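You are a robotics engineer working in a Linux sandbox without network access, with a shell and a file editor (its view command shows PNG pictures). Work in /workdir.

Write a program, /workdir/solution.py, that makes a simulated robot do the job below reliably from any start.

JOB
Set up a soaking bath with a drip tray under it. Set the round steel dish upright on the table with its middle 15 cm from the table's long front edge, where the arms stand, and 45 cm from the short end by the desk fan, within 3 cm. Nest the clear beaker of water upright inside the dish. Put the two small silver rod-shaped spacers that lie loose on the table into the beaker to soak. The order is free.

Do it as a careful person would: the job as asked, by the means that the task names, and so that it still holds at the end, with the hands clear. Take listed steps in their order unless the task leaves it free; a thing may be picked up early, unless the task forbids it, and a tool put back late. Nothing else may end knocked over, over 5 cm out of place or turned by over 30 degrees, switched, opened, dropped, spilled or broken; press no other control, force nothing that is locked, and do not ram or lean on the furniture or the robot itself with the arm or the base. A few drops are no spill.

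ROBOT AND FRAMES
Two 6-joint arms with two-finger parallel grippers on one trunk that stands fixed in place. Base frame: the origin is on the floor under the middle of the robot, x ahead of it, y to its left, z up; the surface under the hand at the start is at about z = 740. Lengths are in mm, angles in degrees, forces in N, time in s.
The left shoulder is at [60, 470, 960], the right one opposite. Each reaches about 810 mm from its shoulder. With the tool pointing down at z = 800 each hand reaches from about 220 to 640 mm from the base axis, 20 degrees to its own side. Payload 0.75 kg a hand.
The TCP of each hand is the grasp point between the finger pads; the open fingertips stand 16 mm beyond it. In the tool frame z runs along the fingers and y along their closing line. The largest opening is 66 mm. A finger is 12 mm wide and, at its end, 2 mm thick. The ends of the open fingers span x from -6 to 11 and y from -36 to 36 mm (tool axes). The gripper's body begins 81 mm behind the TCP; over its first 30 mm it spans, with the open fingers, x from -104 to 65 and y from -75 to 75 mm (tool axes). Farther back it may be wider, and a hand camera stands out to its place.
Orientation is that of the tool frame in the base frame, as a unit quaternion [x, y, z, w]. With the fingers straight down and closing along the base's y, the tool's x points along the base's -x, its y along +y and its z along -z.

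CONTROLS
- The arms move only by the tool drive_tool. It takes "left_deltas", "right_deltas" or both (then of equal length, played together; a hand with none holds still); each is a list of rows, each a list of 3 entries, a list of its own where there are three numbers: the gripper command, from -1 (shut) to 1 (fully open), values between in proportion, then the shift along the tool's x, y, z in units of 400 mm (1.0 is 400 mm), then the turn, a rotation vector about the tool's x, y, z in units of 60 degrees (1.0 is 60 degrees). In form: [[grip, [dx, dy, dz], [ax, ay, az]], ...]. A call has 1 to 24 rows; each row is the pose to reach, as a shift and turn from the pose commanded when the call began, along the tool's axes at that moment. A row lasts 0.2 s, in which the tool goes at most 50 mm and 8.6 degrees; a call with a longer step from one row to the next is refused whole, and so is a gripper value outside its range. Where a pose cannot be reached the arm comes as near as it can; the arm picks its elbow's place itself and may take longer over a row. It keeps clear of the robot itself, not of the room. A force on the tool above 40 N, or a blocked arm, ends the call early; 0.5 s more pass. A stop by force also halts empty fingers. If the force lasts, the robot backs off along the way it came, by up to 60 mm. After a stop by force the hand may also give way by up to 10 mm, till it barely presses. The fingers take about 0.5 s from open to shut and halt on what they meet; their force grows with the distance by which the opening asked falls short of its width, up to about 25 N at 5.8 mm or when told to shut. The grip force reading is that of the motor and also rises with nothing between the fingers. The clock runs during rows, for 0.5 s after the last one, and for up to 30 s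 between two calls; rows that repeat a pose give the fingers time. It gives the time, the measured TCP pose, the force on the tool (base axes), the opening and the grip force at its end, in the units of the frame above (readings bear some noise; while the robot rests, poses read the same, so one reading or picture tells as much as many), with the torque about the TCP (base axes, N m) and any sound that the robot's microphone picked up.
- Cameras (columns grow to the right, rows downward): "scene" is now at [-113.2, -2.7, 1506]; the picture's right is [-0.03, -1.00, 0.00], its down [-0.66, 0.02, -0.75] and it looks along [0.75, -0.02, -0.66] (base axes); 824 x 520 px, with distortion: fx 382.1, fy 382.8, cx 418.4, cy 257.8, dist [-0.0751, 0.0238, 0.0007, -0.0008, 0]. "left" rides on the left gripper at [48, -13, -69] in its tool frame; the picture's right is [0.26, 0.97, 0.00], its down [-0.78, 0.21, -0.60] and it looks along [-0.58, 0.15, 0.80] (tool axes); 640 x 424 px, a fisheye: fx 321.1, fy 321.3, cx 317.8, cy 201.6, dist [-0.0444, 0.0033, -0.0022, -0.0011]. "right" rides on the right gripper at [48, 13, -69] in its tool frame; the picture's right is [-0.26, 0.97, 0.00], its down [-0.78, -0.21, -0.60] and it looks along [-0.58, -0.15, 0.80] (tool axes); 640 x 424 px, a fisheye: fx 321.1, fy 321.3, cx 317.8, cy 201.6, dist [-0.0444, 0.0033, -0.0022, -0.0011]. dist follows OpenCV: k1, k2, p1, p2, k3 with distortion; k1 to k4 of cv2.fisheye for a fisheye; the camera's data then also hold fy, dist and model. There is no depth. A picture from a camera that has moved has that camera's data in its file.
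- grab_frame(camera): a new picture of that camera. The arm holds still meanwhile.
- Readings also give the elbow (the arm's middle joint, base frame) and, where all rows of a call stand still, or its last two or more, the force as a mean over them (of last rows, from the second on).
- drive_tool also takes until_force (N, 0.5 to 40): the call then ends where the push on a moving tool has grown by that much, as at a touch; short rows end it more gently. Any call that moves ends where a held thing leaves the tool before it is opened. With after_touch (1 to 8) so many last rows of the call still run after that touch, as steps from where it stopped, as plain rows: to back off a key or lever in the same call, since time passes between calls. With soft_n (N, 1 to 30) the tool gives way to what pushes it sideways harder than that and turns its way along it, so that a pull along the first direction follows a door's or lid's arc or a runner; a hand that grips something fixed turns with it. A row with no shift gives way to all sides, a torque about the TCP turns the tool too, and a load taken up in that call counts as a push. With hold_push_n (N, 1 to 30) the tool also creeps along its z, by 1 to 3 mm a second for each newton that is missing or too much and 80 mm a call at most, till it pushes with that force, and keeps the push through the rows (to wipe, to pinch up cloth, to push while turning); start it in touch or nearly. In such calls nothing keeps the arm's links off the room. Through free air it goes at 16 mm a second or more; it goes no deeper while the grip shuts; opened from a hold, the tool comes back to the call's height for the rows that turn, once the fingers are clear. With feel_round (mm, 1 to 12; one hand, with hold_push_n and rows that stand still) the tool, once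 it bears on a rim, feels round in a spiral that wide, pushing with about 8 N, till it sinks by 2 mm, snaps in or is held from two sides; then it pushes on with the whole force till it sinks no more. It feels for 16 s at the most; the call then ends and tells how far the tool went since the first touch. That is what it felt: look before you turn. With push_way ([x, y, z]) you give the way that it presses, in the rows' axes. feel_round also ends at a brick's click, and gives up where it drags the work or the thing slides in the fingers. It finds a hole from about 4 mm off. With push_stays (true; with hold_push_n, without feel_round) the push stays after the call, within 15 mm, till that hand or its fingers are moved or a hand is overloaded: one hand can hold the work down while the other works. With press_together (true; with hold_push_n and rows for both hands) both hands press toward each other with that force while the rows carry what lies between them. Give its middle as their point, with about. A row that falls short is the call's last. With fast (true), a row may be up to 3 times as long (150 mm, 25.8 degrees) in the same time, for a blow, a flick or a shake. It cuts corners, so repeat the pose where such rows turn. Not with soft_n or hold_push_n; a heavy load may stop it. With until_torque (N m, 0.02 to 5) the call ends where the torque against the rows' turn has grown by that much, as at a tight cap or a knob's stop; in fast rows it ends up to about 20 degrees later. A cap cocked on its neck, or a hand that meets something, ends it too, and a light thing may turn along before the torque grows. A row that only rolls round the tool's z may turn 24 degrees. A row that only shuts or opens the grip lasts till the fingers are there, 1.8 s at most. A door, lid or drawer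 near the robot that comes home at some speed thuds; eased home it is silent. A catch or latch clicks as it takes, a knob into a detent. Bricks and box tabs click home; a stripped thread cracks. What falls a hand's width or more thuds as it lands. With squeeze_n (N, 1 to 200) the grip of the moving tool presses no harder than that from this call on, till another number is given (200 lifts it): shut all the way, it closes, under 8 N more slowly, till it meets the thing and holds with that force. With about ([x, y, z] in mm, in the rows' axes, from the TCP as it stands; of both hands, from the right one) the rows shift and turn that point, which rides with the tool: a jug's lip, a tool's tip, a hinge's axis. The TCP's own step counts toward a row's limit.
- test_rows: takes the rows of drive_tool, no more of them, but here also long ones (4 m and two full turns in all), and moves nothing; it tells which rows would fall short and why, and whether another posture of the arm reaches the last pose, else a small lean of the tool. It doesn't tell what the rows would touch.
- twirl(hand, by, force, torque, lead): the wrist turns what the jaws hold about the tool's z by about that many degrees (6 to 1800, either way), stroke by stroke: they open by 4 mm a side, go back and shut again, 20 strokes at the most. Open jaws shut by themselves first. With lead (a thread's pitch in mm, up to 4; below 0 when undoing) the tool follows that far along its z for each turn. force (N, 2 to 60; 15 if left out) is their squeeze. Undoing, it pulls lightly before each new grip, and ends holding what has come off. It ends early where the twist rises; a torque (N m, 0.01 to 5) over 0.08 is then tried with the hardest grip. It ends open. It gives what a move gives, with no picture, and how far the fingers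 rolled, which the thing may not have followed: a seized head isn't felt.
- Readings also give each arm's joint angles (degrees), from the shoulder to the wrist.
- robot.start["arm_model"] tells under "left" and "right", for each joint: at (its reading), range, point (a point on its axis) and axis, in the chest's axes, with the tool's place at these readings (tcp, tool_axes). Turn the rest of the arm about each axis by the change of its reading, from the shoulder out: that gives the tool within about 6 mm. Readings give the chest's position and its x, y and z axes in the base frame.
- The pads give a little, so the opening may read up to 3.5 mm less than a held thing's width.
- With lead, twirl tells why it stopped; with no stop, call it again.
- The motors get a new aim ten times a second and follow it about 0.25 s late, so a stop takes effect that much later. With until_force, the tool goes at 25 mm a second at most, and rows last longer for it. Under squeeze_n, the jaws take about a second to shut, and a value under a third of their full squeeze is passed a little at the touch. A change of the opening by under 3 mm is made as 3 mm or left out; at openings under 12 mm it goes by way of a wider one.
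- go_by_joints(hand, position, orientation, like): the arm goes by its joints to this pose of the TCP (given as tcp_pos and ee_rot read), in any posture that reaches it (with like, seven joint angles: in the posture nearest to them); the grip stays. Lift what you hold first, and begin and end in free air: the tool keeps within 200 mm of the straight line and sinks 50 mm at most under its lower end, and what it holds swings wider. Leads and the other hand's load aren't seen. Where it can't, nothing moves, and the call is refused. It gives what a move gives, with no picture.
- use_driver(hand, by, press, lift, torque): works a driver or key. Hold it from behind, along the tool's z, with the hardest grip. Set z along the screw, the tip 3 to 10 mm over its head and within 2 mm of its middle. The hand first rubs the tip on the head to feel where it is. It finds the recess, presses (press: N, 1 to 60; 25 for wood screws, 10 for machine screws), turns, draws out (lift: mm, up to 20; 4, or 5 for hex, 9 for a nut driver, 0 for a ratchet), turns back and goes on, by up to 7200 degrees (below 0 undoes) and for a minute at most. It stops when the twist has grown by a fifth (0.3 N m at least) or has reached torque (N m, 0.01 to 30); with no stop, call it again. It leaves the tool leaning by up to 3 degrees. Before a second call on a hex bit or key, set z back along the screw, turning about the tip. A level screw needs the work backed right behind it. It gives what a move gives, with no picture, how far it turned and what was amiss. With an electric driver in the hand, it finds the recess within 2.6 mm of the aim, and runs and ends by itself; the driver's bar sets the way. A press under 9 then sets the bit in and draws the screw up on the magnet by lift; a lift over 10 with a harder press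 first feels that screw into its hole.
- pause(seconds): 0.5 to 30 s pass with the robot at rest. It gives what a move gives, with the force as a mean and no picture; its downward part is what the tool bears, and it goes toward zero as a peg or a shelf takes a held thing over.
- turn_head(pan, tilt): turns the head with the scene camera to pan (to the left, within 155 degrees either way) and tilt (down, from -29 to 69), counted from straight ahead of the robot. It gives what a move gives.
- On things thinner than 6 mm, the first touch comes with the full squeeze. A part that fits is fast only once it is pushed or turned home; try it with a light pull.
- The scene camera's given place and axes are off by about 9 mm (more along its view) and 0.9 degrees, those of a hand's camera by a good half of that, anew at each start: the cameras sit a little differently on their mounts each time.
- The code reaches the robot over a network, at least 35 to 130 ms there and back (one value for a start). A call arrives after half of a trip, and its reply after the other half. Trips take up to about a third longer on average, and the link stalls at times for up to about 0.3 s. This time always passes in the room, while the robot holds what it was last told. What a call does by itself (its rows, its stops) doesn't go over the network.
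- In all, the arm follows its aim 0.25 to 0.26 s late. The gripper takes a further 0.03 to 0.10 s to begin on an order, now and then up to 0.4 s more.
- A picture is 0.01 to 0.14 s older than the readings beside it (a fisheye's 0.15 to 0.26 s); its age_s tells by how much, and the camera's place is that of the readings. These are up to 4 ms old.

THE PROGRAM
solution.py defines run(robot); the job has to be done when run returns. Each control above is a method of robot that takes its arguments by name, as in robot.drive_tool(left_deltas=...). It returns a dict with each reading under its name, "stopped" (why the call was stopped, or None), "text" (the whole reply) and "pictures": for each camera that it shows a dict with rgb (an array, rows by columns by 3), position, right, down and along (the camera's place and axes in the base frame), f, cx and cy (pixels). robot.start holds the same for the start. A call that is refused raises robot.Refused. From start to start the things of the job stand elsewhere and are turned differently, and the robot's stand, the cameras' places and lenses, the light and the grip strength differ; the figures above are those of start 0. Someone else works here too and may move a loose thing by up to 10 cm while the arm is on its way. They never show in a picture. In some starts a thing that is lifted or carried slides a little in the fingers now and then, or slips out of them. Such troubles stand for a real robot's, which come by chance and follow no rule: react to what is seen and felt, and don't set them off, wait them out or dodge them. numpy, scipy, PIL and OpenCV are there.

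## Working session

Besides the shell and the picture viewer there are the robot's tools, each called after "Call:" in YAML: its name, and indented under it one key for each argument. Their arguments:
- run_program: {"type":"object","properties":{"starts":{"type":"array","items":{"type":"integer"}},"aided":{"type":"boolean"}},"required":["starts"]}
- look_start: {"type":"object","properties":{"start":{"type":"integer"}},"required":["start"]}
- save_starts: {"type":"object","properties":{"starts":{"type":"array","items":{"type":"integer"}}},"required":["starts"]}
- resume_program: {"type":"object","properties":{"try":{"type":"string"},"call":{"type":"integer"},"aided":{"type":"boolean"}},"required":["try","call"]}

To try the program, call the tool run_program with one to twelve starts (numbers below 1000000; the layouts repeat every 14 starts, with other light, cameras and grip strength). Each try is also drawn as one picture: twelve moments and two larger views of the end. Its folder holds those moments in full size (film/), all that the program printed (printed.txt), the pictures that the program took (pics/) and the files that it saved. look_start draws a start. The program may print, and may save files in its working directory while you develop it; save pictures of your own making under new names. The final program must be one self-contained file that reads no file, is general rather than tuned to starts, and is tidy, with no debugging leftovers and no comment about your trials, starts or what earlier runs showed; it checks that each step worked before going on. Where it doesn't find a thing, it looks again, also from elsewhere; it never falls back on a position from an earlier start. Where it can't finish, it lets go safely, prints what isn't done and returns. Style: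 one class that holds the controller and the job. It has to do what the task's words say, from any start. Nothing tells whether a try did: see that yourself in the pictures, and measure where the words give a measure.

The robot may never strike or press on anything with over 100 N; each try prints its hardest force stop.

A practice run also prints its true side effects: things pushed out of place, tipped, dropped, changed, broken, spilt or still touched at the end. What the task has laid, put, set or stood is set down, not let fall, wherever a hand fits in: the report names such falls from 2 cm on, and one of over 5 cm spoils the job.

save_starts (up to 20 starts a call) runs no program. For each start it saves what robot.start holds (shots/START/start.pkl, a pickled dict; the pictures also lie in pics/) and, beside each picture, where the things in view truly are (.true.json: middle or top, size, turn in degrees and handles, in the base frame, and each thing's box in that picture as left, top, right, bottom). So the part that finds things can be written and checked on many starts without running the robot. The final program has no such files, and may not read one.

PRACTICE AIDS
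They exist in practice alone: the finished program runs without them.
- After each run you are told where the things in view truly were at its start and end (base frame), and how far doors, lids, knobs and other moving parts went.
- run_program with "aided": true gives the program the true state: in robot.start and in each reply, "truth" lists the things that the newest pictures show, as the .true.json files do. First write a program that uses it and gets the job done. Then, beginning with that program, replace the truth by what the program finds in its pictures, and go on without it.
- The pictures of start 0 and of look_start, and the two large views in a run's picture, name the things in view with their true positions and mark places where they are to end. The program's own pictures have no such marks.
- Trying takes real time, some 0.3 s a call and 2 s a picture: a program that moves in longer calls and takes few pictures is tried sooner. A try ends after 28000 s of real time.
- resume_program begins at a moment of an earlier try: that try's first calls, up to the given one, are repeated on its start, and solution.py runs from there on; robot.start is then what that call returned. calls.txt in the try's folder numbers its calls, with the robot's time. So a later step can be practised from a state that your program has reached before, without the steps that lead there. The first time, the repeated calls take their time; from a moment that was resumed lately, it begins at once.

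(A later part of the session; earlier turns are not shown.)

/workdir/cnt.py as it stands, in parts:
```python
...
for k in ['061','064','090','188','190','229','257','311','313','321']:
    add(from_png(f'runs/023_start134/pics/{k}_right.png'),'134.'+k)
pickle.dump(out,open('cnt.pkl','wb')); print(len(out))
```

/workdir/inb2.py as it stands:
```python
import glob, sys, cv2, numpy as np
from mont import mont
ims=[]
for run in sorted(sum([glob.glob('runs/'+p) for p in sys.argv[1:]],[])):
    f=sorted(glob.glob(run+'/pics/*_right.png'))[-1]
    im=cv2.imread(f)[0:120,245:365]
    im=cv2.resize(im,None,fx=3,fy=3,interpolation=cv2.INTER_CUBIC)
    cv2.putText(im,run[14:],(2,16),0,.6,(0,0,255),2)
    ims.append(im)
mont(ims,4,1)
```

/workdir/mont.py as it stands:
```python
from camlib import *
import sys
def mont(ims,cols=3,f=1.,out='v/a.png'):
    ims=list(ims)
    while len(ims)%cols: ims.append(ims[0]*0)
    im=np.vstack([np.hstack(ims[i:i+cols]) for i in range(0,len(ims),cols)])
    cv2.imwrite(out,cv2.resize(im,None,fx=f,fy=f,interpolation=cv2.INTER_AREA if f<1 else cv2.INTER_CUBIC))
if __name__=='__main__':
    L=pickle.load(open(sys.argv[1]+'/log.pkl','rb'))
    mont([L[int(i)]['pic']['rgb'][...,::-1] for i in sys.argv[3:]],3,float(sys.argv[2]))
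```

View /workdir/v/a.png

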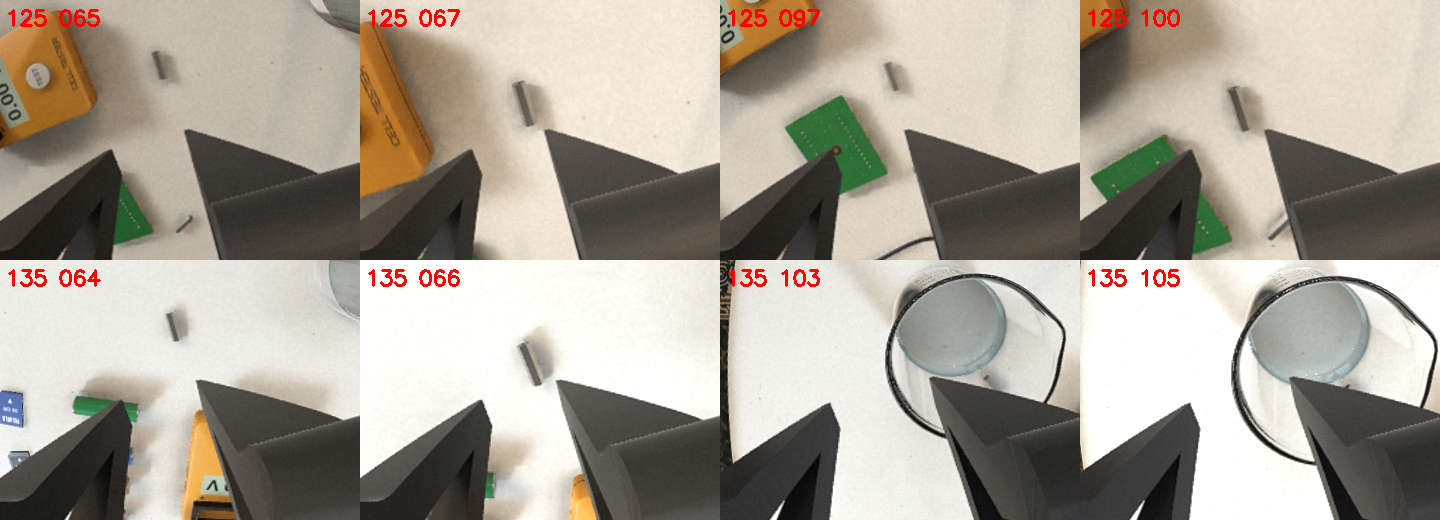

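Call:
run_program:
  starts: [136,137,138,139,140,141,142,143,144,145,146,147]

```text
start 136: the program ran to its end; ended at 273 s after 187 calls; force stops 0; side effects: none; picture: runs/024_start136/film.png
truly, at the start (base frame, mm): steel parts dish middle [337.0, 126.0, 761.0], turned -172.0 degrees; table front strip top [335.0, -170.0, 740.0], turned -90.0 degrees; lab beaker middle [245.0, -249.0, 787.0], turned 176.0 degrees; 20 mm steel spacer middle [369.0, -170.0, 743.0], turned 13.0 degrees; 20 mm steel spacer middle [455.0, -144.0, 743.0], turned -136.0 degrees; cell tester button middle [506.0, -250.0, 763.0], slid to -0.0 (shut 0.0, open 2.0); orange cell tester middle [535.0, -250.0, 754.0], turned -90.0 degrees; green rechargeable cell middle [483.0, -355.0, 747.0], turned -95.0 degrees; blue rechargeable cell middle [525.0, -358.0, 747.0], turned -91.0 degrees; green practice board middle [510.0, -120.0, 744.0], turned -84.0 degrees; orange rechargeable cell middle [559.0, -361.0, 747.0], turned -87.0 degrees; blue memory card middle [490.0, -440.0, 741.0], turned -98.0 degrees; purple rechargeable cell middle [601.0, -364.0, 747.0], turned -83.0 degrees; black memory card middle [550.0, -440.0, 741.0], turned -84.0 degrees; soldering iron middle [581.0, 50.0, 778.0], turned -90.0 degrees; soldering iron cord middle [542.0, -13.0, 748.0]
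truly, at the end (base frame, mm): steel parts dish middle [362.0, -34.0, 761.0], turned -175.0 degrees; table front strip top [335.0, -170.0, 740.0], turned -90.0 degrees; lab beaker middle [363.0, -31.0, 801.0], turned 173.0 degrees; kitchen scale tare button middle [475.0, 245.0, 759.0], slid to -0.0 (shut 0.0, open 2.0); green rechargeable cell middle [483.0, -355.0, 747.0], turned -95.0 degrees; cell tester button middle [506.0, -250.0, 763.0], slid to -0.0 (shut 0.0, open 2.0); blue memory card middle [490.0, -440.0, 741.0], turned -98.0 degrees; blue rechargeable cell middle [525.0, -358.0, 747.0], turned -91.0 degrees; orange cell tester middle [535.0, -250.0, 754.0], turned -90.0 degrees; kitchen scale middle [561.0, 300.0, 749.0], turned -90.0 degrees; orange rechargeable cell middle [559.0, -361.0, 747.0], turned -87.0 degrees; sponge middle [530.0, 155.0, 756.0]; black memory card middle [550.0, -440.0, 741.0], turned -84.0 degrees; green practice board middle [510.0, -120.0, 744.0], turned -84.0 degrees; desk fan vanes middle [542.0, 638.0, 885.0], turned to 0.0 degrees (shut 0.0, open 180.0); purple rechargeable cell middle [601.0, -364.0, 747.0], turned -83.0 degrees
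truly, parts that move: cell tester button slides from 0 (shut) to 2 (open) mm: -0 at the start, -0 to -0 on the way, -0 at the end; kitchen scale tare button slides from 0 (shut) to 2 (open) mm: -0 at the start, -0 to -0 on the way, -0 at the end; desk fan vanes turns from 0 (shut) to 180 (open) degrees: 0 at the start, 0 to 0 on the way, 0 at the end; soldering heat dial turns from 0 (shut) to 200 (open) degrees: 0 at the start, 0 to 0 on the way, 0 at the end; card writer button slides from 0 (shut) to 2 (open) mm: -0 at the start, -0 to -0 on the way, -0 at the end; soldering station switch slides from 0 (shut) to 14 (open) mm: 0 at the start, 0 to 0 on the way, 0 at the end; cell charger lid turns from 0 (shut) to 110 (open) degrees: -0 at the start, -0 to -0 on the way, -0 at the end
Done: both spacers in the beaker.
Done: the hands clear.
Done: the dish at its place with the beaker in it.

start 137: the program ran to its end; ended at 294 s after 186 calls; force stops 0; side effects: none; picture: runs/024_start137/film.png
truly, at the start (base frame, mm): steel parts dish middle [450.0, 200.0, 761.0], turned -90.0 degrees; table front strip top [435.0, -120.0, 740.0], turned -90.0 degrees; lab beaker middle [497.0, -258.0, 787.0], turned 86.0 degrees; 20 mm steel spacer middle [458.0, -174.0, 743.0], turned 52.0 degrees; 20 mm steel spacer middle [554.0, -154.0, 743.0], turned 38.0 degrees; soldering iron middle [681.0, 100.0, 778.0], turned -90.0 degrees; soldering iron cord middle [642.0, 37.0, 748.0]; green practice board middle [610.0, -70.0, 744.0], turned -84.0 degrees; sponge middle [630.0, 205.0, 756.0]; kitchen scale tare button middle [575.0, 295.0, 759.0], slid to -0.0 (shut 0.0, open 2.0); soldering iron rest middle [668.0, 100.0, 761.0], turned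 -90.0 degrees
truly, at the end (base frame, mm): steel parts dish middle [462.0, 22.0, 761.0], turned -88.0 degrees; table front strip top [435.0, -120.0, 740.0], turned -90.0 degrees; lab beaker middle [463.0, 21.0, 801.0], turned 94.0 degrees; kitchen scale tare button middle [575.0, 295.0, 759.0], slid to -0.0 (shut 0.0, open 2.0); green rechargeable cell middle [583.0, -305.0, 747.0], turned -95.0 degrees; blue memory card middle [590.0, -390.0, 741.0], turned -98.0 degrees; cell tester button middle [606.0, -200.0, 763.0], slid to -0.0 (shut 0.0, open 2.0)
truly, parts that move: kitchen scale tare button slides from 0 (shut) to 2 (open) mm: -0 at the start, -0 to -0 on the way, -0 at the end; cell tester button slides from 0 (shut) to 2 (open) mm: -0 at the start, -0 to -0 on the way, -0 at the end; desk fan vanes turns from 0 (shut) to 180 (open) degrees: 0 at the start, 0 to 0 on the way, 0 at the end; desk fan speed dial turns from 0 (shut) to 120 (open) degrees: 0 at the start, 0 to 0 on the way, 0 at the end; soldering heat dial turns from 0 (shut) to 200 (open) degrees: 0 at the start, 0 to 0 on the way, 0 at the end; card writer button slides from 0 (shut) to 2 (open) mm: -0 at the start, -0 to -0 on the way, -0 at the end; battery pack switch slides from 0 (shut) to 14 (open) mm: 0 at the start, 0 to 0 on the way, 0 at the end; soldering station switch slides from 0 (shut) to 14 (open) mm: 0 at the start, 0 to 0 on the way, 0 at the end
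Done: both spacers in the beaker.
Done: the hands clear.
Done: the dish at its place with the beaker in it.

start 138: the program ran to its end; ended at 239 s after 157 calls; force stops 0; side effects: none; picture: runs/024_start138/film.png
truly, at the start (base frame, mm): steel parts dish middle [341.0, 222.0, 761.0], turned -92.0 degrees; table front strip top [335.0, -170.0, 740.0], turned -90.0 degrees; lab beaker middle [398.0, -319.0, 787.0], turned 157.0 degrees; 20 mm steel spacer middle [386.0, -140.0, 743.0], turned -82.0 degrees; 20 mm steel spacer middle [452.0, -181.0, 743.0], turned 135.0 degrees; soldering iron middle [581.0, 50.0, 778.0], turned -90.0 degrees; sponge middle [530.0, 155.0, 756.0]; kitchen scale tare button middle [475.0, 245.0, 759.0], slid to -0.0 (shut 0.0, open 2.0); soldering iron cord middle [542.0, -13.0, 748.0]; soldering iron rest middle [568.0, 50.0, 761.0], turned -90.0 degrees; green practice board middle [510.0, -120.0, 744.0], turned -84.0 degrees; kitchen scale middle [561.0, 300.0, 749.0], turned -90.0 degrees; cell tester button middle [506.0, -250.0, 763.0], slid to -0.0 (shut 0.0, open 2.0); soldering station switch middle [698.0, -37.0, 807.0], slid to 0.0 (shut 0.0, open 14.0); orange cell tester middle [535.0, -250.0, 754.0], turned -90.0 degrees; soldering heat dial middle [704.0, -97.0, 814.0], turned to 0.0 degrees (shut 0.0, open 200.0)
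truly, at the end (base frame, mm): steel parts dish middle [358.0, -28.0, 761.0], turned -99.0 degrees; table front strip top [335.0, -170.0, 740.0], turned -90.0 degrees; lab beaker middle [358.0, -26.0, 801.0], turned 160.0 degrees; kitchen scale tare button middle [475.0, 245.0, 759.0], slid to -0.0 (shut 0.0, open 2.0); green rechargeable cell middle [483.0, -355.0, 747.0], turned -95.0 degrees; cell tester button middle [506.0, -250.0, 763.0], slid to -0.0 (shut 0.0, open 2.0); blue memory card middle [490.0, -440.0, 741.0], turned -98.0 degrees; blue rechargeable cell middle [525.0, -358.0, 747.0], turned -91.0 degrees; orange cell tester middle [535.0, -250.0, 754.0], turned -90.0 degrees; kitchen scale middle [561.0, 300.0, 749.0], turned -90.0 degrees; orange rechargeable cell middle [559.0, -361.0, 747.0], turned -87.0 degrees; black memory card middle [550.0, -440.0, 741.0], turned -84.0 degrees; sponge middle [530.0, 155.0, 756.0]; green practice board middle [510.0, -120.0, 744.0], turned -84.0 degrees; purple rechargeable cell middle [601.0, -364.0, 747.0], turned -83.0 degrees; desk fan vanes middle [542.0, 638.0, 885.0], turned to 0.0 degrees (shut 0.0, open 180.0)
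truly, parts that move: kitchen scale tare button slides from 0 (shut) to 2 (open) mm: -0 at the start, -0 to -0 on the way, -0 at the end; cell tester button slides from 0 (shut) to 2 (open) mm: -0 at the start, -0 to -0 on the way, -0 at the end; soldering station switch slides from 0 (shut) to 14 (open) mm: 0 at the start, 0 to 0 on the way, 0 at the end; soldering heat dial turns from 0 (shut) to 200 (open) degrees: 0 at the start, 0 to 0 on the way, 0 at the end; desk fan vanes turns from 0 (shut) to 180 (open) degrees: 0 at the start, 0 to 0 on the way, 0 at the end; card writer button slides from 0 (shut) to 2 (open) mm: -0 at the start, -0 to -0 on the way, -0 at the end; battery pack switch slides from 0 (shut) to 14 (open) mm: 0 at the start, 0 to 0 on the way, 0 at the end
Done: both spacers in the beaker.
Done: the hands clear.
Done: the dish at its place with the beaker in it.

start 139: the program ran to its end; ended at 241 s after 159 calls; force stops 0; side effects: none; picture: runs/024_start139/film.png
truly, at the start (base frame, mm): steel parts dish middle [338.0, 89.0, 761.0], turned 83.0 degrees; table front strip top [335.0, -170.0, 740.0], turned -90.0 degrees; lab beaker middle [286.0, -257.0, 787.0], turned 0.0 degrees; 20 mm steel spacer middle [432.0, -224.0, 743.0], turned 88.0 degrees; 20 mm steel spacer middle [455.0, -86.0, 743.0], turned -146.0 degrees; soldering iron middle [581.0, 50.0, 778.0], turned -90.0 degrees; sponge middle [530.0, 155.0, 756.0]; kitchen scale tare button middle [475.0, 245.0, 759.0], slid to -0.0 (shut 0.0, open 2.0); soldering iron cord middle [542.0, -13.0, 748.0]; soldering iron rest middle [568.0, 50.0, 761.0], turned -90.0 degrees; green practice board middle [510.0, -120.0, 744.0], turned -84.0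 degrees
truly, at the end (base frame, mm): steel parts dish middle [358.0, -32.0, 761.0], turned 83.0 degrees; table front strip top [335.0, -170.0, 740.0], turned -90.0 degrees; lab beaker middle [357.0, -29.0, 801.0], turned 8.0 degrees; kitchen scale tare button middle [475.0, 245.0, 759.0], slid to -0.0 (shut 0.0, open 2.0); green rechargeable cell middle [483.0, -355.0, 747.0], turned -95.0 degrees; cell tester button middle [506.0, -250.0, 763.0], slid to -0.0 (shut 0.0, open 2.0); blue memory card middle [490.0, -440.0, 741.0], turned -98.0 degrees; blue rechargeable cell middle [525.0, -358.0, 747.0], turned -91.0 degrees; orange cell tester middle [535.0, -250.0, 754.0], turned -90.0 degrees; kitchen scale middle [561.0, 300.0, 749.0], turned -90.0 degrees; orange rechargeable cell middle [559.0, -361.0, 747.0], turned -87.0 degrees; sponge middle [530.0, 155.0, 756.0]; black memory card middle [550.0, -440.0, 741.0], turned -84.0 degrees; green practice board middle [510.0, -120.0, 744.0], turned -84.0 degrees; purple rechargeable cell middle [601.0, -364.0, 747.0], turned -83.0 degrees; desk fan vanes middle [542.0, 638.0, 885.0], turned to 0.0 degrees (shut 0.0, open 180.0)
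truly, parts that move: kitchen scale tare button slides from 0 (shut) to 2 (open) mm: -0 at the start, -0 to -0 on the way, -0 at the end; cell tester button slides from 0 (shut) to 2 (open) mm: -0 at the start, -0 to -0 on the way, -0 at the end; desk fan vanes turns from 0 (shut) to 180 (open) degrees: 0 at the start, 0 to 0 on the way, 0 at the end; soldering heat dial turns from 0 (shut) to 200 (open) degrees: 0 at the start, 0 to 0 on the way, 0 at the end; card writer button slides from 0 (shut) to 2 (open) mm: -0 at the start, -0 to -0 on the way, -0 at the end; soldering station switch slides from 0 (shut) to 14 (open) mm: 0 at the start, 0 to 0 on the way, 0 at the end
Done: both spacers in the beaker.
Done: the hands clear.
Done: the dish at its place with the beaker in it.

start 140: the program ran to its end; ended at 320 s after 209 calls; force stops 0; side effects: none; picture: runs/024_start140/film.png
truly, at the start (base frame, mm): steel parts dish middle [437.0, 204.0, 761.0], turned -9.0 degrees; table front strip top [435.0, -170.0, 740.0], turned -90.0 degrees; lab beaker middle [437.0, -201.0, 787.0], turned -122.0 degrees; kitchen scale tare button middle [575.0, 245.0, 759.0], slid to -0.0 (shut 0.0, open 2.0)
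truly, at the end (base frame, mm): steel parts dish middle [451.0, -42.0, 761.0], turned -15.0 degrees; table front strip top [435.0, -170.0, 740.0], turned -90.0 degrees; lab beaker middle [450.0, -38.0, 801.0], turned -119.0 degrees; kitchen scale tare button middle [575.0, 245.0, 759.0], slid to -0.0 (shut 0.0, open 2.0); green rechargeable cell middle [583.0, -355.0, 747.0], turned -95.0 degrees; cell tester button middle [606.0, -250.0, 763.0], slid to -0.0 (shut 0.0, open 2.0); blue memory card middle [590.0, -440.0, 741.0], turned -98.0 degrees
truly, parts that move: kitchen scale tare button slides from 0 (shut) to 2 (open) mm: -0 at the start, -0 to -0 on the way, -0 at the end; cell tester button slides from 0 (shut) to 2 (open) mm: -0 at the start, -0 to -0 on the way, -0 at the end; desk fan vanes turns from 0 (shut) to 180 (open) degrees: 0 at the start, 0 to 0 on the way, 0 at the end; desk fan speed dial turns from 0 (shut) to 120 (open) degrees: 0 at the start, 0 to 0 on the way, 0 at the end; soldering heat dial turns from 0 (shut) to 200 (open) degrees: 0 at the start, 0 to 0 on the way, 0 at the end; soldering station switch slides from 0 (shut) to 14 (open) mm: 0 at the start, 0 to 0 on the way, 0 at the end; card writer button slides from 0 (shut) to 2 (open) mm: -0 at the start, -0 to -0 on the way, -0 at the end; battery pack switch slides from 0 (shut) to 14 (open) mm: 0 at the start, 0 to 0 on the way, 0 at the end
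Done: both spacers in the beaker.
Done: the hands clear.
Done: the dish at its place with the beaker in it.

start 141: the program ran to its end; ended at 392 s after 253 calls; force stops 0; side effects: none; picture: runs/024_start141/film.png
truly, at the start (base frame, mm): steel parts dish middle [390.0, 187.0, 761.0], turned 2.0 degrees; table front strip top [385.0, -170.0, 740.0], turned -90.0 degrees; lab beaker middle [356.0, -259.0, 787.0], turned 121.0 degrees; 20 mm steel spacer middle [492.0, -279.0, 743.0], turned 148.0 degrees; 20 mm steel spacer middle [466.0, -138.0, 743.0], turned 175.0 degrees; green rechargeable cell middle [533.0, -355.0, 747.0], turned -95.0 degrees; cell tester button middle [556.0, -250.0, 763.0], slid to -0.0 (shut 0.0, open 2.0); blue rechargeable cell middle [575.0, -358.0, 747.0], turned -91.0 degrees; orange cell tester middle [585.0, -250.0, 754.0], turned -90.0 degrees; blue memory card middle [540.0, -440.0, 741.0], turned -98.0 degrees; orange rechargeable cell middle [609.0, -361.0, 747.0], turned -87.0 degrees; black memory card middle [600.0, -440.0, 741.0], turned -84.0 degrees; purple rechargeable cell middle [651.0, -364.0, 747.0], turned -83.0 degrees; green practice board middle [560.0, -120.0, 744.0], turned -84.0 degrees; kitchen scale tare button middle [525.0, 245.0, 759.0], slid to -0.0 (shut 0.0, open 2.0); card writer button middle [742.0, -310.0, 771.0], slid to -0.0 (shut 0.0, open 2.0)
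truly, at the end (base frame, mm): steel parts dish middle [404.0, -34.0, 761.0], turned 0.0 degrees; table front strip top [385.0, -170.0, 740.0], turned -90.0 degrees; lab beaker middle [401.0, -32.0, 801.0], turned 128.0 degrees; kitchen scale tare button middle [525.0, 245.0, 759.0], slid to -0.0 (shut 0.0, open 2.0); green rechargeable cell middle [533.0, -355.0, 747.0], turned -95.0 degrees; cell tester button middle [556.0, -250.0, 763.0], slid to -0.0 (shut 0.0, open 2.0); blue memory card middle [540.0, -440.0, 741.0], turned -98.0 degrees; blue rechargeable cell middle [575.0, -358.0, 747.0], turned -91.0 degrees; orange cell tester middle [585.0, -250.0, 754.0], turned -90.0 degrees; kitchen scale middle [611.0, 300.0, 749.0], turned -90.0 degrees; orange rechargeable cell middle [609.0, -361.0, 747.0], turned -87.0 degrees; sponge middle [580.0, 155.0, 756.0]
truly, parts that move: cell tester button slides from 0 (shut) to 2 (open) mm: -0 at the start, -0 to -0 on the way, -0 at the end; kitchen scale tare button slides from 0 (shut) to 2 (open) mm: -0 at the start, -0 to -0 on the way, -0 at the end; card writer button slides from 0 (shut) to 2 (open) mm: -0 at the start, -0 to -0 on the way, -0 at the end; desk fan vanes turns from 0 (shut) to 180 (open) degrees: 0 at the start, 0 to 0 on the way, 0 at the end; soldering heat dial turns from 0 (shut) to 200 (open) degrees: 0 at the start, 0 to 0 on the way, 0 at the end; soldering station switch slides from 0 (shut) to 14 (open) mm: 0 at the start, 0 to 0 on the way, 0 at the end; battery pack switch slides from 0 (shut) to 14 (open) mm: 0 at the start, 0 to 0 on the way, 0 at the end
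Mishap: stopped in row 5 (right hand): the held thing left the tool; the commanded pose is now the measured one.
Mishap: the spacer is not held as it should be.
Mishap: the dish is no longer seen where it was.
Done: both spacers in the beaker.
Done: the hands clear.
Done: the dish at its place with the beaker in it.

start 142: the program ran to its end; ended at 319 s after 205 calls; force stops 0; side effects: none; picture: runs/024_start142/film.png
truly, at the start (base frame, mm): steel parts dish middle [350.0, 150.0, 761.0], turned -90.0 degrees; table front strip top [335.0, -170.0, 740.0], turned -90.0 degrees; lab beaker middle [381.0, -277.0, 787.0], turned -110.0 degrees; 20 mm steel spacer middle [309.0, -211.0, 743.0], turned -92.0 degrees; 20 mm steel spacer middle [353.0, -127.0, 743.0], turned 74.0 degrees; soldering iron middle [581.0, 50.0, 778.0], turned -90.0 degrees; kitchen scale tare button middle [475.0, 245.0, 759.0], slid to -0.0 (shut 0.0, open 2.0); sponge middle [530.0, 155.0, 756.0]; soldering iron cord middle [542.0, -13.0, 748.0]; cell tester button middle [506.0, -250.0, 763.0], slid to -0.0 (shut 0.0, open 2.0); soldering iron rest middle [568.0, 50.0, 761.0], turned -90.0 degrees; green practice board middle [510.0, -120.0, 744.0], turned -84.0 degrees; orange cell tester middle [535.0, -250.0, 754.0], turned -90.0 degrees; green rechargeable cell middle [483.0, -355.0, 747.0], turned -95.0 degrees
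truly, at the end (base frame, mm): steel parts dish middle [358.0, -35.0, 761.0], turned -98.0 degrees; table front strip top [335.0, -170.0, 740.0], turned -90.0 degrees; lab beaker middle [359.0, -31.0, 801.0], turned -98.0 degrees; kitchen scale tare button middle [475.0, 245.0, 759.0], slid to -0.0 (shut 0.0, open 2.0); green rechargeable cell middle [483.0, -355.0, 747.0], turned -95.0 degrees; cell tester button middle [506.0, -250.0, 763.0], slid to -0.0 (shut 0.0, open 2.0); blue memory card middle [490.0, -440.0, 741.0], turned -98.0 degrees; blue rechargeable cell middle [525.0, -358.0, 747.0], turned -91.0 degrees; orange cell tester middle [535.0, -250.0, 754.0], turned -90.0 degrees; orange rechargeable cell middle [559.0, -361.0, 747.0], turned -87.0 degrees; kitchen scale middle [561.0, 300.0, 749.0], turned -90.0 degrees; black memory card middle [550.0, -440.0, 741.0], turned -84.0 degrees; sponge middle [530.0, 155.0, 756.0]; green practice board middle [510.0, -120.0, 744.0], turned -84.0 degrees; purple rechargeable cell middle [601.0, -364.0, 747.0], turned -83.0 degrees; desk fan vanes middle [542.0, 638.0, 885.0], turned to 0.0 degrees (shut 0.0, open 180.0)
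truly, parts that move: kitchen scale tare button slides from 0 (shut) to 2 (open) mm: -0 at the start, -0 to -0 on the way, -0 at the end; cell tester button slides from 0 (shut) to 2 (open) mm: -0 at the start, -0 to -0 on the way, -0 at the end; desk fan vanes turns from 0 (shut) to 180 (open) degrees: 0 at the start, 0 to 0 on the way, 0 at the end; soldering heat dial turns from 0 (shut) to 200 (open) degrees: 0 at the start, 0 to 0 on the way, 0 at the end; card writer button slides from 0 (shut) to 2 (open) mm: -0 at the start, -0 to -0 on the way, -0 at the end; soldering station switch slides from 0 (shut) to 14 (open) mm: 0 at the start, 0 to 0 on the way, 0 at the end; battery pack switch slides from 0 (shut) to 14 (open) mm: 0 at the start, 0 to 0 on the way, 0 at the end
Done: both spacers in the beaker.
Done: the hands clear.
Done: the dish at its place with the beaker in it.

start 143: the program ran to its end; ended at 317 s after 204 calls; force stops 0; side effects: none; picture: runs/024_start143/film.png
truly, at the start (base frame, mm): steel parts dish middle [435.0, 147.0, 761.0], turned -178.0 degrees; table front strip top [435.0, -170.0, 740.0], turned -90.0 degrees; lab beaker middle [412.0, -278.0, 787.0], turned 105.0 degrees; 20 mm steel spacer middle [476.0, -257.0, 743.0], turned -92.0 degrees; 20 mm steel spacer middle [506.0, -154.0, 743.0], turned 153.0 degrees; cell tester button middle [606.0, -250.0, 763.0], slid to -0.0 (shut 0.0, open 2.0); green rechargeable cell middle [583.0, -355.0, 747.0], turned -95.0 degrees; orange cell tester middle [635.0, -250.0, 754.0], turned -90.0 degrees; green practice board middle [610.0, -120.0, 744.0], turned -84.0 degrees; kitchen scale tare button middle [575.0, 245.0, 759.0], slid to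 -0.0 (shut 0.0, open 2.0)
truly, at the end (base frame, mm): steel parts dish middle [444.0, -43.0, 761.0], turned 167.0 degrees; table front strip top [435.0, -170.0, 740.0], turned -90.0 degrees; lab beaker middle [445.0, -42.0, 801.0], turned 111.0 degrees; kitchen scale tare button middle [575.0, 245.0, 759.0], slid to -0.0 (shut 0.0, open 2.0); green rechargeable cell middle [583.0, -355.0, 747.0], turned -95.0 degrees; cell tester button middle [606.0, -250.0, 763.0], slid to -0.0 (shut 0.0, open 2.0); blue memory card middle [590.0, -440.0, 741.0], turned -98.0 degrees
truly, parts that move: cell tester button slides from 0 (shut) to 2 (open) mm: -0 at the start, -0 to -0 on the way, -0 at the end; kitchen scale tare button slides from 0 (shut) to 2 (open) mm: -0 at the start, -0 to -0 on the way, -0 at the end; desk fan vanes turns from 0 (shut) to 180 (open) degrees: 0 at the start, 0 to 0 on the way, 0 at the end; desk fan speed dial turns from 0 (shut) to 120 (open) degrees: 0 at the start, 0 to 0 on the way, 0 at the end; soldering heat dial turns from 0 (shut) to 200 (open) degrees: 0 at the start, 0 to 0 on the way, 0 at the end; soldering station switch slides from 0 (shut) to 14 (open) mm: 0 at the start, 0 to 0 on the way, 0 at the end; card writer button slides from 0 (shut) to 2 (open) mm: -0 at the start, -0 to -0 on the way, -0 at the end; battery pack switch slides from 0 (shut) to 14 (open) mm: 0 at the start, 0 to 0 on the way, 0 at the end
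Done: both spacers in the beaker.
Done: the hands clear.
Done: the dish at its place with the beaker in it.

start 144: the program ran to its end; ended at 296 s after 209 calls; force stops 0; side effects: none; picture: runs/024_start144/film.png
truly, at the start (base frame, mm): steel parts dish middle [351.0, 171.0, 761.0], turned -96.0 degrees; table front strip top [335.0, -120.0, 740.0], turned -90.0 degrees; lab beaker middle [317.0, -138.0, 787.0], turned -98.0 degrees; 20 mm steel spacer middle [446.0, -197.0, 743.0], turned 129.0 degrees; 20 mm steel spacer middle [403.0, -140.0, 743.0], turned -55.0 degrees; cell tester button middle [506.0, -200.0, 763.0], slid to -0.0 (shut 0.0, open 2.0); soldering iron middle [581.0, 100.0, 778.0], turned -90.0 degrees; orange cell tester middle [535.0, -200.0, 754.0], turned -90.0 degrees; green practice board middle [510.0, -70.0, 744.0], turned -84.0 degrees; green rechargeable cell middle [483.0, -305.0, 747.0], turned -95.0 degrees; sponge middle [530.0, 205.0, 756.0]; kitchen scale tare button middle [475.0, 295.0, 759.0], slid to -0.0 (shut 0.0, open 2.0); soldering iron cord middle [542.0, 37.0, 748.0]; blue rechargeable cell middle [525.0, -308.0, 747.0], turned -91.0 degrees; soldering iron rest middle [568.0, 100.0, 761.0], turned -90.0 degrees; orange rechargeable cell middle [559.0, -311.0, 747.0], turned -87.0 degrees
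truly, at the end (base frame, mm): steel parts dish middle [362.0, 28.0, 761.0], turned -95.0 degrees; table front strip top [335.0, -120.0, 740.0], turned -90.0 degrees; lab beaker middle [360.0, 32.0, 801.0], turned -85.0 degrees; kitchen scale tare button middle [475.0, 295.0, 759.0], slid to -0.0 (shut 0.0, open 2.0); green rechargeable cell middle [483.0, -305.0, 747.0], turned -95.0 degrees; blue memory card middle [490.0, -390.0, 741.0], turned -98.0 degrees; cell tester button middle [506.0, -200.0, 763.0], slid to -0.0 (shut 0.0, open 2.0); blue rechargeable cell middle [525.0, -308.0, 747.0], turned -91.0 degrees; sponge middle [530.0, 205.0, 756.0]; orange rechargeable cell middle [559.0, -311.0, 747.0], turned -87.0 degrees; black memory card middle [550.0, -390.0, 741.0], turned -84.0 degrees; orange cell tester middle [535.0, -200.0, 754.0], turned -90.0 degrees; kitchen scale middle [561.0, 350.0, 749.0], turned -90.0 degrees; purple rechargeable cell middle [601.0, -314.0, 747.0], turned -83.0 degrees; soldering iron middle [581.0, 100.0, 778.0], turned -90.0 degrees; green practice board middle [510.0, -70.0, 744.0], turned -84.0 degrees
truly, parts that move: cell tester button slides from 0 (shut) to 2 (open) mm: -0 at the start, -0 to -0 on the way, -0 at the end; kitchen scale tare button slides from 0 (shut) to 2 (open) mm: -0 at the start, -0 to -0 on the way, -0 at the end; desk fan vanes turns from 0 (shut) to 180 (open) degrees: 0 at the start, 0 to 0 on the way, 0 at the end; card writer button slides from 0 (shut) to 2 (open) mm: -0 at the start, -0 to -0 on the way, -0 at the end; soldering heat dial turns from 0 (shut) to 200 (open) degrees: 0 at the start, 0 to 0 on the way, 0 at the end; soldering station switch slides from 0 (shut) to 14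 (open) mm: 0 at the start, 0 to 0 on the way, 0 at the end; cell charger lid turns from 0 (shut) to 110 (open) degrees: -0 at the start, -0 to -0 on the way, -0 at the end
Done: both spacers in the beaker.
Done: the hands clear.
Done: the dish at its place with the beaker in it.

start 145: the program ran to its end; ended at 283 s after 186 calls; force stops 0; side effects: none; picture: runs/024_start145/film.png
truly, at the start (base frame, mm): steel parts dish middle [449.0, 69.0, 761.0], turned 167.0 degrees; table front strip top [435.0, -170.0, 740.0], turned -90.0 degrees; lab beaker middle [508.0, -239.0, 787.0], turned 165.0 degrees; 20 mm steel spacer middle [424.0, -248.0, 743.0], turned -22.0 degrees; 20 mm steel spacer middle [508.0, -168.0, 743.0], turned -53.0 degrees; soldering iron middle [681.0, 50.0, 778.0], turned -90.0 degrees; kitchen scale tare button middle [575.0, 245.0, 759.0], slid to -0.0 (shut 0.0, open 2.0); sponge middle [630.0, 155.0, 756.0]; green rechargeable cell middle [583.0, -355.0, 747.0], turned -95.0 degrees; soldering iron cord middle [642.0, -13.0, 748.0]; cell tester button middle [606.0, -250.0, 763.0], slid to -0.0 (shut 0.0, open 2.0); green practice board middle [610.0, -120.0, 744.0], turned -84.0 degrees; soldering iron rest middle [668.0, 50.0, 761.0], turned -90.0 degrees; blue rechargeable cell middle [625.0, -358.0, 747.0], turned -91.0 degrees; blue memory card middle [590.0, -440.0, 741.0], turned -98.0 degrees; orange cell tester middle [635.0, -250.0, 754.0], turned -90.0 degrees
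truly, at the end (base frame, mm): steel parts dish middle [450.0, -39.0, 761.0], turned 166.0 degrees; table front strip top [435.0, -170.0, 740.0], turned -90.0 degrees; lab beaker middle [451.0, -41.0, 801.0], turned 165.0 degrees; green rechargeable cell middle [583.0, -355.0, 747.0], turned -95.0 degrees; kitchen scale tare button middle [575.0, 245.0, 759.0], slid to -0.0 (shut 0.0, open 2.0); cell tester button middle [606.0, -250.0, 763.0], slid to -0.0 (shut 0.0, open 2.0); blue memory card middle [590.0, -440.0, 741.0], turned -98.0 degrees
truly, parts that move: kitchen scale tare button slides from 0 (shut) to 2 (open) mm: -0 at the start, -0 to -0 on the way, -0 at the end; cell tester button slides from 0 (shut) to 2 (open) mm: -0 at the start, -0 to -0 on the way, -0 at the end; desk fan vanes turns from 0 (shut) to 180 (open) degrees: 0 at the start, 0 to 0 on the way, 0 at the end; desk fan speed dial turns from 0 (shut) to 120 (open) degrees: 0 at the start, 0 to 0 on the way, 0 at the end; soldering station switch slides from 0 (shut) to 14 (open) mm: 0 at the start, 0 to 0 on the way, 0 at the end; soldering heat dial turns from 0 (shut) to 200 (open) degrees: 0 at the start, 0 to 0 on the way, 0 at the end; card writer button slides from 0 (shut) to 2 (open) mm: -0 at the start, -0 to -0 on the way, -0 at the end; battery pack switch slides from 0 (shut) to 14 (open) mm: 0 at the start, 0 to 0 on the way, 0 at the end
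Done: both spacers in the beaker.
Done: the hands clear.
Done: the dish at its place with the beaker in it.

start 146: the program ran to its end; ended at 244 s after 159 calls; force stops 0; side effects: none; picture: runs/024_start146/film.png
truly, at the start (base frame, mm): steel parts dish middle [381.0, 143.0, 761.0], turned -80.0 degrees; table front strip top [385.0, -170.0, 740.0], turned -90.0 degrees; lab beaker middle [293.0, -244.0, 787.0], turned 91.0 degrees; 20 mm steel spacer middle [362.0, -144.0, 743.0], turned -120.0 degrees; 20 mm steel spacer middle [486.0, -214.0, 743.0], turned 161.0 degrees; cell tester button middle [556.0, -250.0, 763.0], slid to -0.0 (shut 0.0, open 2.0); green rechargeable cell middle [533.0, -355.0, 747.0], turned -95.0 degrees; orange cell tester middle [585.0, -250.0, 754.0], turned -90.0 degrees; green practice board middle [560.0, -120.0, 744.0], turned -84.0 degrees; blue rechargeable cell middle [575.0, -358.0, 747.0], turned -91.0 degrees; orange rechargeable cell middle [609.0, -361.0, 747.0], turned -87.0 degrees; blue memory card middle [540.0, -440.0, 741.0], turned -98.0 degrees; kitchen scale tare button middle [525.0, 245.0, 759.0], slid to -0.0 (shut 0.0, open 2.0); soldering iron middle [631.0, 50.0, 778.0], turned -90.0 degrees; sponge middle [580.0, 155.0, 756.0]; soldering iron cord middle [592.0, -13.0, 748.0]
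truly, at the end (base frame, mm): steel parts dish middle [399.0, -35.0, 761.0], turned -85.0 degrees; table front strip top [385.0, -170.0, 740.0], turned -90.0 degrees; lab beaker middle [400.0, -36.0, 801.0], turned 94.0 degrees; kitchen scale tare button middle [525.0, 245.0, 759.0], slid to -0.0 (shut 0.0, open 2.0); green rechargeable cell middle [533.0, -355.0, 747.0], turned -95.0 degrees; cell tester button middle [556.0, -250.0, 763.0], slid to -0.0 (shut 0.0, open 2.0); blue memory card middle [540.0, -440.0, 741.0], turned -98.0 degrees; blue rechargeable cell middle [575.0, -358.0, 747.0], turned -91.0 degrees; orange cell tester middle [585.0, -250.0, 754.0], turned -90.0 degrees; orange rechargeable cell middle [609.0, -361.0, 747.0], turned -87.0 degrees; kitchen scale middle [611.0, 300.0, 749.0], turned -90.0 degrees; black memory card middle [600.0, -440.0, 741.0], turned -84.0 degrees; sponge middle [580.0, 155.0, 756.0]
truly, parts that move: cell tester button slides from 0 (shut) to 2 (open) mm: -0 at the start, -0 to -0 on the way, -0 at the end; kitchen scale tare button slides from 0 (shut) to 2 (open) mm: -0 at the start, -0 to -0 on the way, -0 at the end; desk fan vanes turns from 0 (shut) to 180 (open) degrees: 0 at the start, 0 to 0 on the way, 0 at the end; desk fan speed dial turns from 0 (shut) to 120 (open) degrees: 0 at the start, 0 to 0 on the way, 0 at the end; soldering heat dial turns from 0 (shut) to 200 (open) degrees: 0 at the start, 0 to 0 on the way, 0 at the end; soldering station switch slides from 0 (shut) to 14 (open) mm: 0 at the start, 0 to 0 on the way, 0 at the end; card writer button slides from 0 (shut) to 2 (open) mm: -0 at the start, -0 to -0 on the way, -0 at the end
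Done: both spacers in the beaker.
Done: the hands clear.
Done: the dish at its place with the beaker in it.

start 147: the program ran to its end; ended at 273 s after 183 calls; force stops 0; side effects: none; picture: runs/024_start147/film.png
truly, at the start (base frame, mm): steel parts dish middle [400.0, 150.0, 761.0], turned -90.0 degrees; table front strip top [385.0, -170.0, 740.0], turned -90.0 degrees; lab beaker middle [306.0, -216.0, 787.0], turned 5.0 degrees; 20 mm steel spacer middle [394.0, -122.0, 743.0], turned -19.0 degrees; kitchen scale tare button middle [525.0, 245.0, 759.0], slid to -0.0 (shut 0.0, open 2.0); soldering iron middle [631.0, 50.0, 778.0], turned -90.0 degrees; sponge middle [580.0, 155.0, 756.0]; cell tester button middle [556.0, -250.0, 763.0], slid to -0.0 (shut 0.0, open 2.0); soldering iron cord middle [592.0, -13.0, 748.0]
truly, at the end (base frame, mm): steel parts dish middle [404.0, -36.0, 761.0], turned -94.0 degrees; table front strip top [385.0, -170.0, 740.0], turned -90.0 degrees; lab beaker middle [403.0, -33.0, 801.0], turned 5.0 degrees; kitchen scale tare button middle [525.0, 245.0, 759.0], slid to -0.0 (shut 0.0, open 2.0); green rechargeable cell middle [533.0, -355.0, 747.0], turned -95.0 degrees; cell tester button middle [556.0, -250.0, 763.0], slid to -0.0 (shut 0.0, open 2.0); blue memory card middle [540.0, -440.0, 741.0], turned -98.0 degrees; blue rechargeable cell middle [575.0, -358.0, 747.0], turned -91.0 degrees; orange cell tester middle [585.0, -250.0, 754.0], turned -90.0 degrees; orange rechargeable cell middle [609.0, -361.0, 747.0], turned -87.0 degrees; kitchen scale middle [611.0, 300.0, 749.0], turned -90.0 degrees; sponge middle [580.0, 155.0, 756.0]; black memory card middle [600.0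, -440.0, 741.0], turned -84.0 degrees
truly, parts that move: kitchen scale tare button slides from 0 (shut) to 2 (open) mm: -0 at the start, -0 to -0 on the way, -0 at the end; cell tester button slides from 0 (shut) to 2 (open) mm: -0 at the start, -0 to -0 on the way, -0 at the end; desk fan vanes turns from 0 (shut) to 180 (open) degrees: 0 at the start, 0 to 0 on the way, 0 at the end; soldering heat dial turns from 0 (shut) to 200 (open) degrees: 0 at the start, 0 to 0 on the way, 0 at the end; soldering station switch slides from 0 (shut) to 14 (open) mm: 0 at the start, 0 to 0 on the way, 0 at the end; card writer button slides from 0 (shut) to 2 (open) mm: -0 at the start, -0 to -0 on the way, -0 at the end; battery pack switch slides from 0 (shut) to 14 (open) mm: 0 at the start, 0 to 0 on the way, 0 at the end
Done: both spacers in the beaker.
Done: the hands clear.
Done: the dish at its place with the beaker in it.
```

```bash
cd /workdir && python3 inb2.py '024_*'
```

```text
(no output)
```

View /workdir/v/a.png

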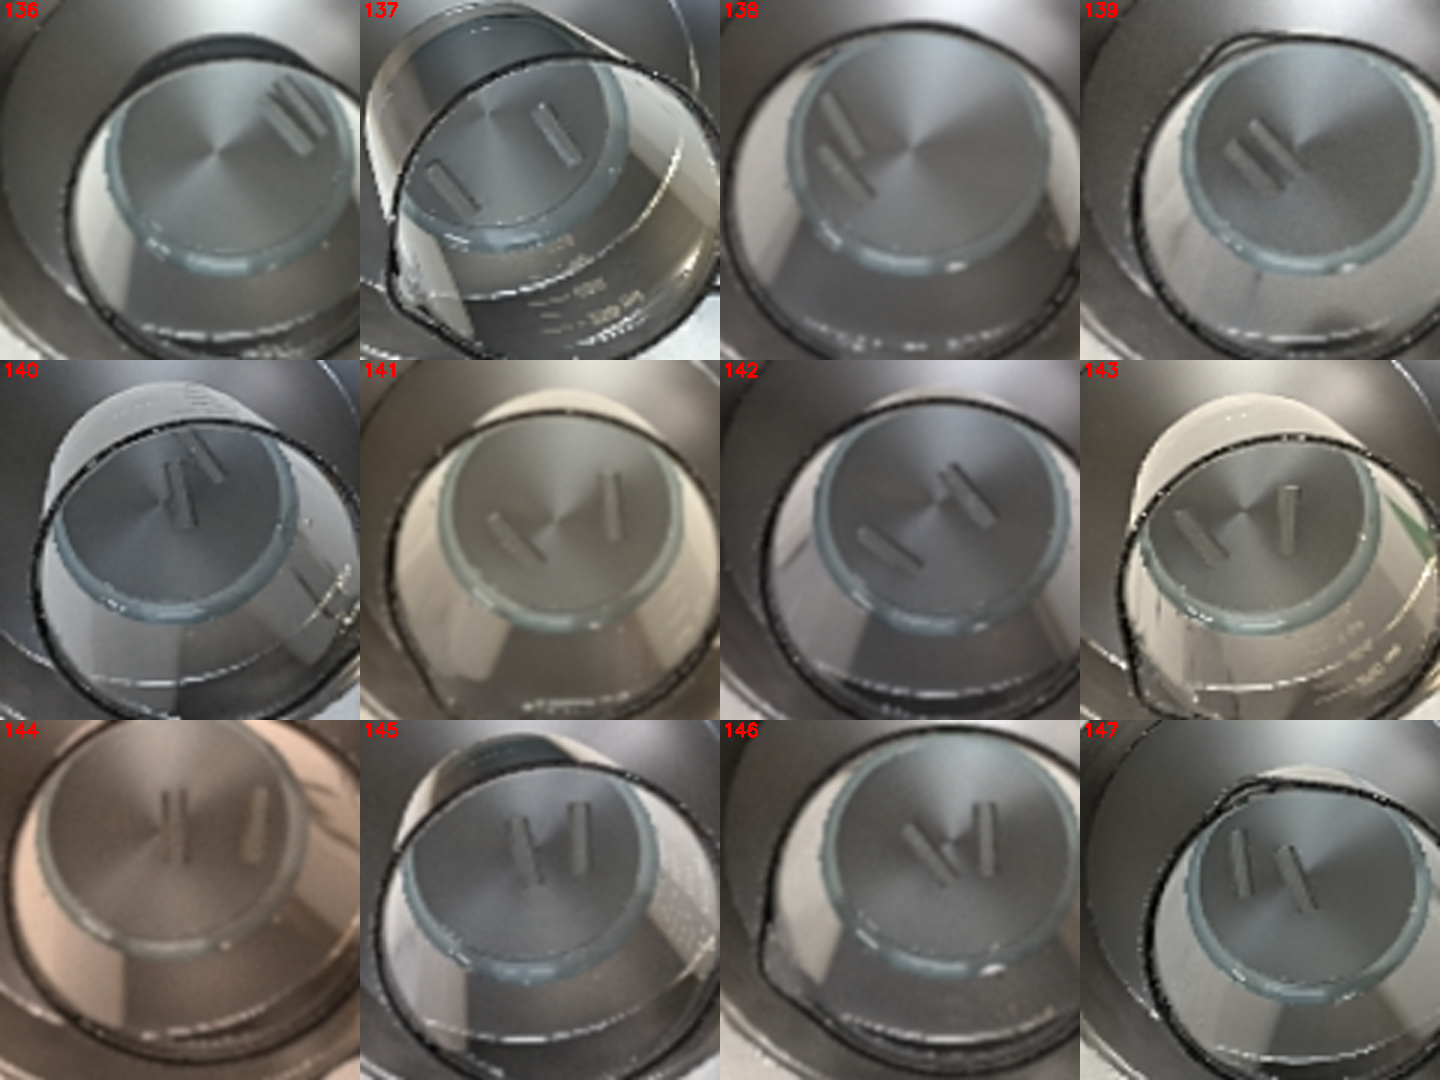

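Call:
resume_program:
  try: "023_start134"
  call: 129

```text
start 134: the program ran to its end; ended at 455 s after 152 calls; force stops 0; side effects: none; picture: runs/025_start134/film.png
truly, at the start (base frame, mm): steel parts dish middle [408.0, 158.0, 761.0], turned 87.0 degrees; table front strip top [385.0, -220.0, 740.0], turned -90.0 degrees; lab beaker middle [420.0, -333.0, 787.0], turned -56.0 degrees; 20 mm steel spacer middle [375.0, -185.0, 743.0], turned -129.0 degrees; 20 mm steel spacer middle [440.0, -217.0, 743.0], turned 50.0 degrees; cell tester button middle [556.0, -300.0, 763.0], slid to -0.0 (shut 0.0, open 2.0); green rechargeable cell middle [533.0, -405.0, 747.0], turned -95.0 degrees; kitchen scale tare button middle [525.0, 195.0, 759.0], slid to -0.0 (shut 0.0, open 2.0); orange cell tester middle [585.0, -300.0, 754.0], turned -90.0 degrees; soldering iron middle [631.0, 0.0, 778.0], turned -90.0 degrees; blue rechargeable cell middle [575.0, -408.0, 747.0], turned -91.0 degrees; sponge middle [580.0, 105.0, 756.0]; green practice board middle [560.0, -170.0, 744.0], turned -84.0 degrees; blue memory card middle [540.0, -490.0, 741.0], turned -98.0 degrees; soldering iron cord middle [592.0, -63.0, 748.0]; orange rechargeable cell middle [609.0, -411.0, 747.0], turned -87.0 degrees
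truly, at the end (base frame, mm): steel parts dish middle [402.0, -93.0, 761.0], turned 84.0 degrees; table front strip top [385.0, -220.0, 740.0], turned -90.0 degrees; lab beaker middle [400.0, -89.0, 801.0], turned -63.0 degrees; green rechargeable cell middle [533.0, -405.0, 747.0], turned -95.0 degrees; kitchen scale tare button middle [525.0, 195.0, 759.0], slid to -0.0 (shut 0.0, open 2.0); cell tester button middle [556.0, -300.0, 763.0], slid to -0.0 (shut 0.0, open 2.0); blue rechargeable cell middle [575.0, -408.0, 747.0], turned -91.0 degrees; orange cell tester middle [585.0, -300.0, 754.0], turned -90.0 degrees; blue memory card middle [540.0, -490.0, 741.0], turned -98.0 degrees; green practice board middle [560.0, -170.0, 744.0], turned -84.0 degrees; desk fan vanes middle [592.0, 588.0, 885.0], turned to 0.0 degrees (shut 0.0, open 180.0); kitchen scale middle [611.0, 250.0, 749.0], turned -90.0 degrees; orange rechargeable cell middle [609.0, -411.0, 747.0], turned -87.0 degrees
truly, parts that move: cell tester button slides from 0 (shut) to 2 (open) mm: -0 at the start, -0 to -0 on the way, -0 at the end; kitchen scale tare button slides from 0 (shut) to 2 (open) mm: -0 at the start, -0 to -0 on the way, -0 at the end; desk fan vanes turns from 0 (shut) to 180 (open) degrees: 0 at the start, 0 to 0 on the way, 0 at the end; desk fan speed dial turns from 0 (shut) to 120 (open) degrees: 0 at the start, 0 to 0 on the way, 0 at the end; soldering station switch slides from 0 (shut) to 14 (open) mm: 0 at the start, 0 to 0 on the way, 0 at the end; soldering heat dial turns from 0 (shut) to 200 (open) degrees: 0 at the start, 0 to 0 on the way, 0 at the end; card writer button slides from 0 (shut) to 2 (open) mm: -0 at the start, -0 to -0 on the way, -0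 at the end; battery pack switch slides from 0 (shut) to 14 (open) mm: 0 at the start, 0 to 0 on the way, 0 at the end
Done: both spacers in the beaker.
Done: the hands clear.
Done: the dish at its place with the beaker in it.
```

```bash
cd /workdir && ls runs/024_start141/pics/*_right.png | xargs -n1 basename | sed 's/_right.png//' | tr '\n' ' '; echo; awk '{printf "%s %s %s|", $1,$2,substr($4,1,1)}' runs/024_start141/calls.txt | cut -c550-2300
```

```text
000 036 038 041 043 047 049 051 054 056 058 061 063 065 084 086 088 091 093 095 098 100 102 117 119 121 123 126 128 131 133 135 150 152 161 165 167 185 187 189 203 205 253 255 258 260 270 281 283 
.2 d|58 87.4 d|59 88.6 d|60 89.8 d|61 91.2 d|62 92.2 d|63 93.6 d|64 95.5 d|65 97.1 d|66 99.2 d|67 100.8 d|68 102.0 d|69 104.4 d|70 104.5 g|71 106.4 d|72 106.5 g|73 108.3 d|74 108.4 g|75 110.9 d|76 111.0 g|77 112.8 d|78 113.0 g|79 114.8 d|80 114.9 g|81 126.3 d|82 126.4 g|83 129.1 d|84 129.3 g|85 131.4 d|86 131.5 g|87 133.1 d|88 134.5 d|89 135.9 d|90 137.1 d|91 138.3 d|92 139.6 d|93 140.6 d|94 142.0 d|95 144.6 d|96 145.8 d|97 148.8 d|98 149.0 g|99 150.8 d|100 150.9 g|101 152.8 d|102 152.9 g|103 155.3 d|104 155.4 g|105 157.3 d|106 157.4 g|107 159.2 d|108 159.3 g|109 170.4 d|110 170.5 g|111 172.8 d|112 172.9 g|113 175.1 d|114 175.2 g|115 177.0 d|116 178.2 d|117 179.7 d|118 180.9 d|119 182.1 d|120 183.5 d|121 184.5 d|122 185.9 d|123 187.7 d|124 189.4 d|125 191.2 d|126 193.2 d|127 193.3 g|128 195.2 d|129 195.3 g|130 197.1 d|131 198.5 d|132 199.9 d|133 202.2 d|134 203.4 d|135 204.8 d|136 206.6 d|137 206.7 g|138 211.9 d|139 213.2 d|140 213.3 g|141 214.7 d|142 214.8 g|143 216.9 d|144 218.3 d|145 219.7 d|146 222.9 d|147 224.3 d|148 225.6 d|149 226.8 d|150 228.0 d|151 229.2 d|152 230.6 d|153 231.6 d|154 233.5 d|155 235.5 d|156 236.7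 d|157 241.1 d|158 241.2 g|159 245.8 d|160 245.9 g|161 248.1 d|162 248.3 g|163 250.1 d|164 251.3 d|165 252.5 d|166 253.7 d|167 255.1 d|168 256.1 d|169 257.6 d|170 259.4 d|171 263.0 d|172 264.8 d|173 266.6 d|174 266.8 g|175 268.6 d|176 268.7 g|177 270.6 d|178 272.0 d|179 273.4 d|180 275.4 d|181 277.6 d|182 280.1 d|183 280.2 g|184 283.3 d|185 284.8 d|186 284.9 g|187 286.3 d|188 287.5 d|189 288.8 d|190 288.9 g|191 290.9 d|192 292.1 d|193 295.0 d|194 295.1 g|195 298.2 d|196 299.7 d|197 299.8 g|198 301.2 d|199 302.4 d|200 302.6 g|201 304.6 d|202 306.0 d|203 307.4 d|204 311.7 d|205 312.9 d|206 314.1 d|207 315.5
```

```bash
cd /workdir && python3 - <<'EOF'
import cv2
from mont import mont
ims=[]
for k in ['063','065','098','100','102','131','133','135','150']:
    im=cv2.imread(f'runs/024_start141/pics/{k}_right.png')[:300,60:580].copy()
    cv2.putText(im,k,(5,25),0,.7,(0,0,255),2); ims.append(im)
mont(ims,3,.9)
EOF
```

```text
(no output)
```

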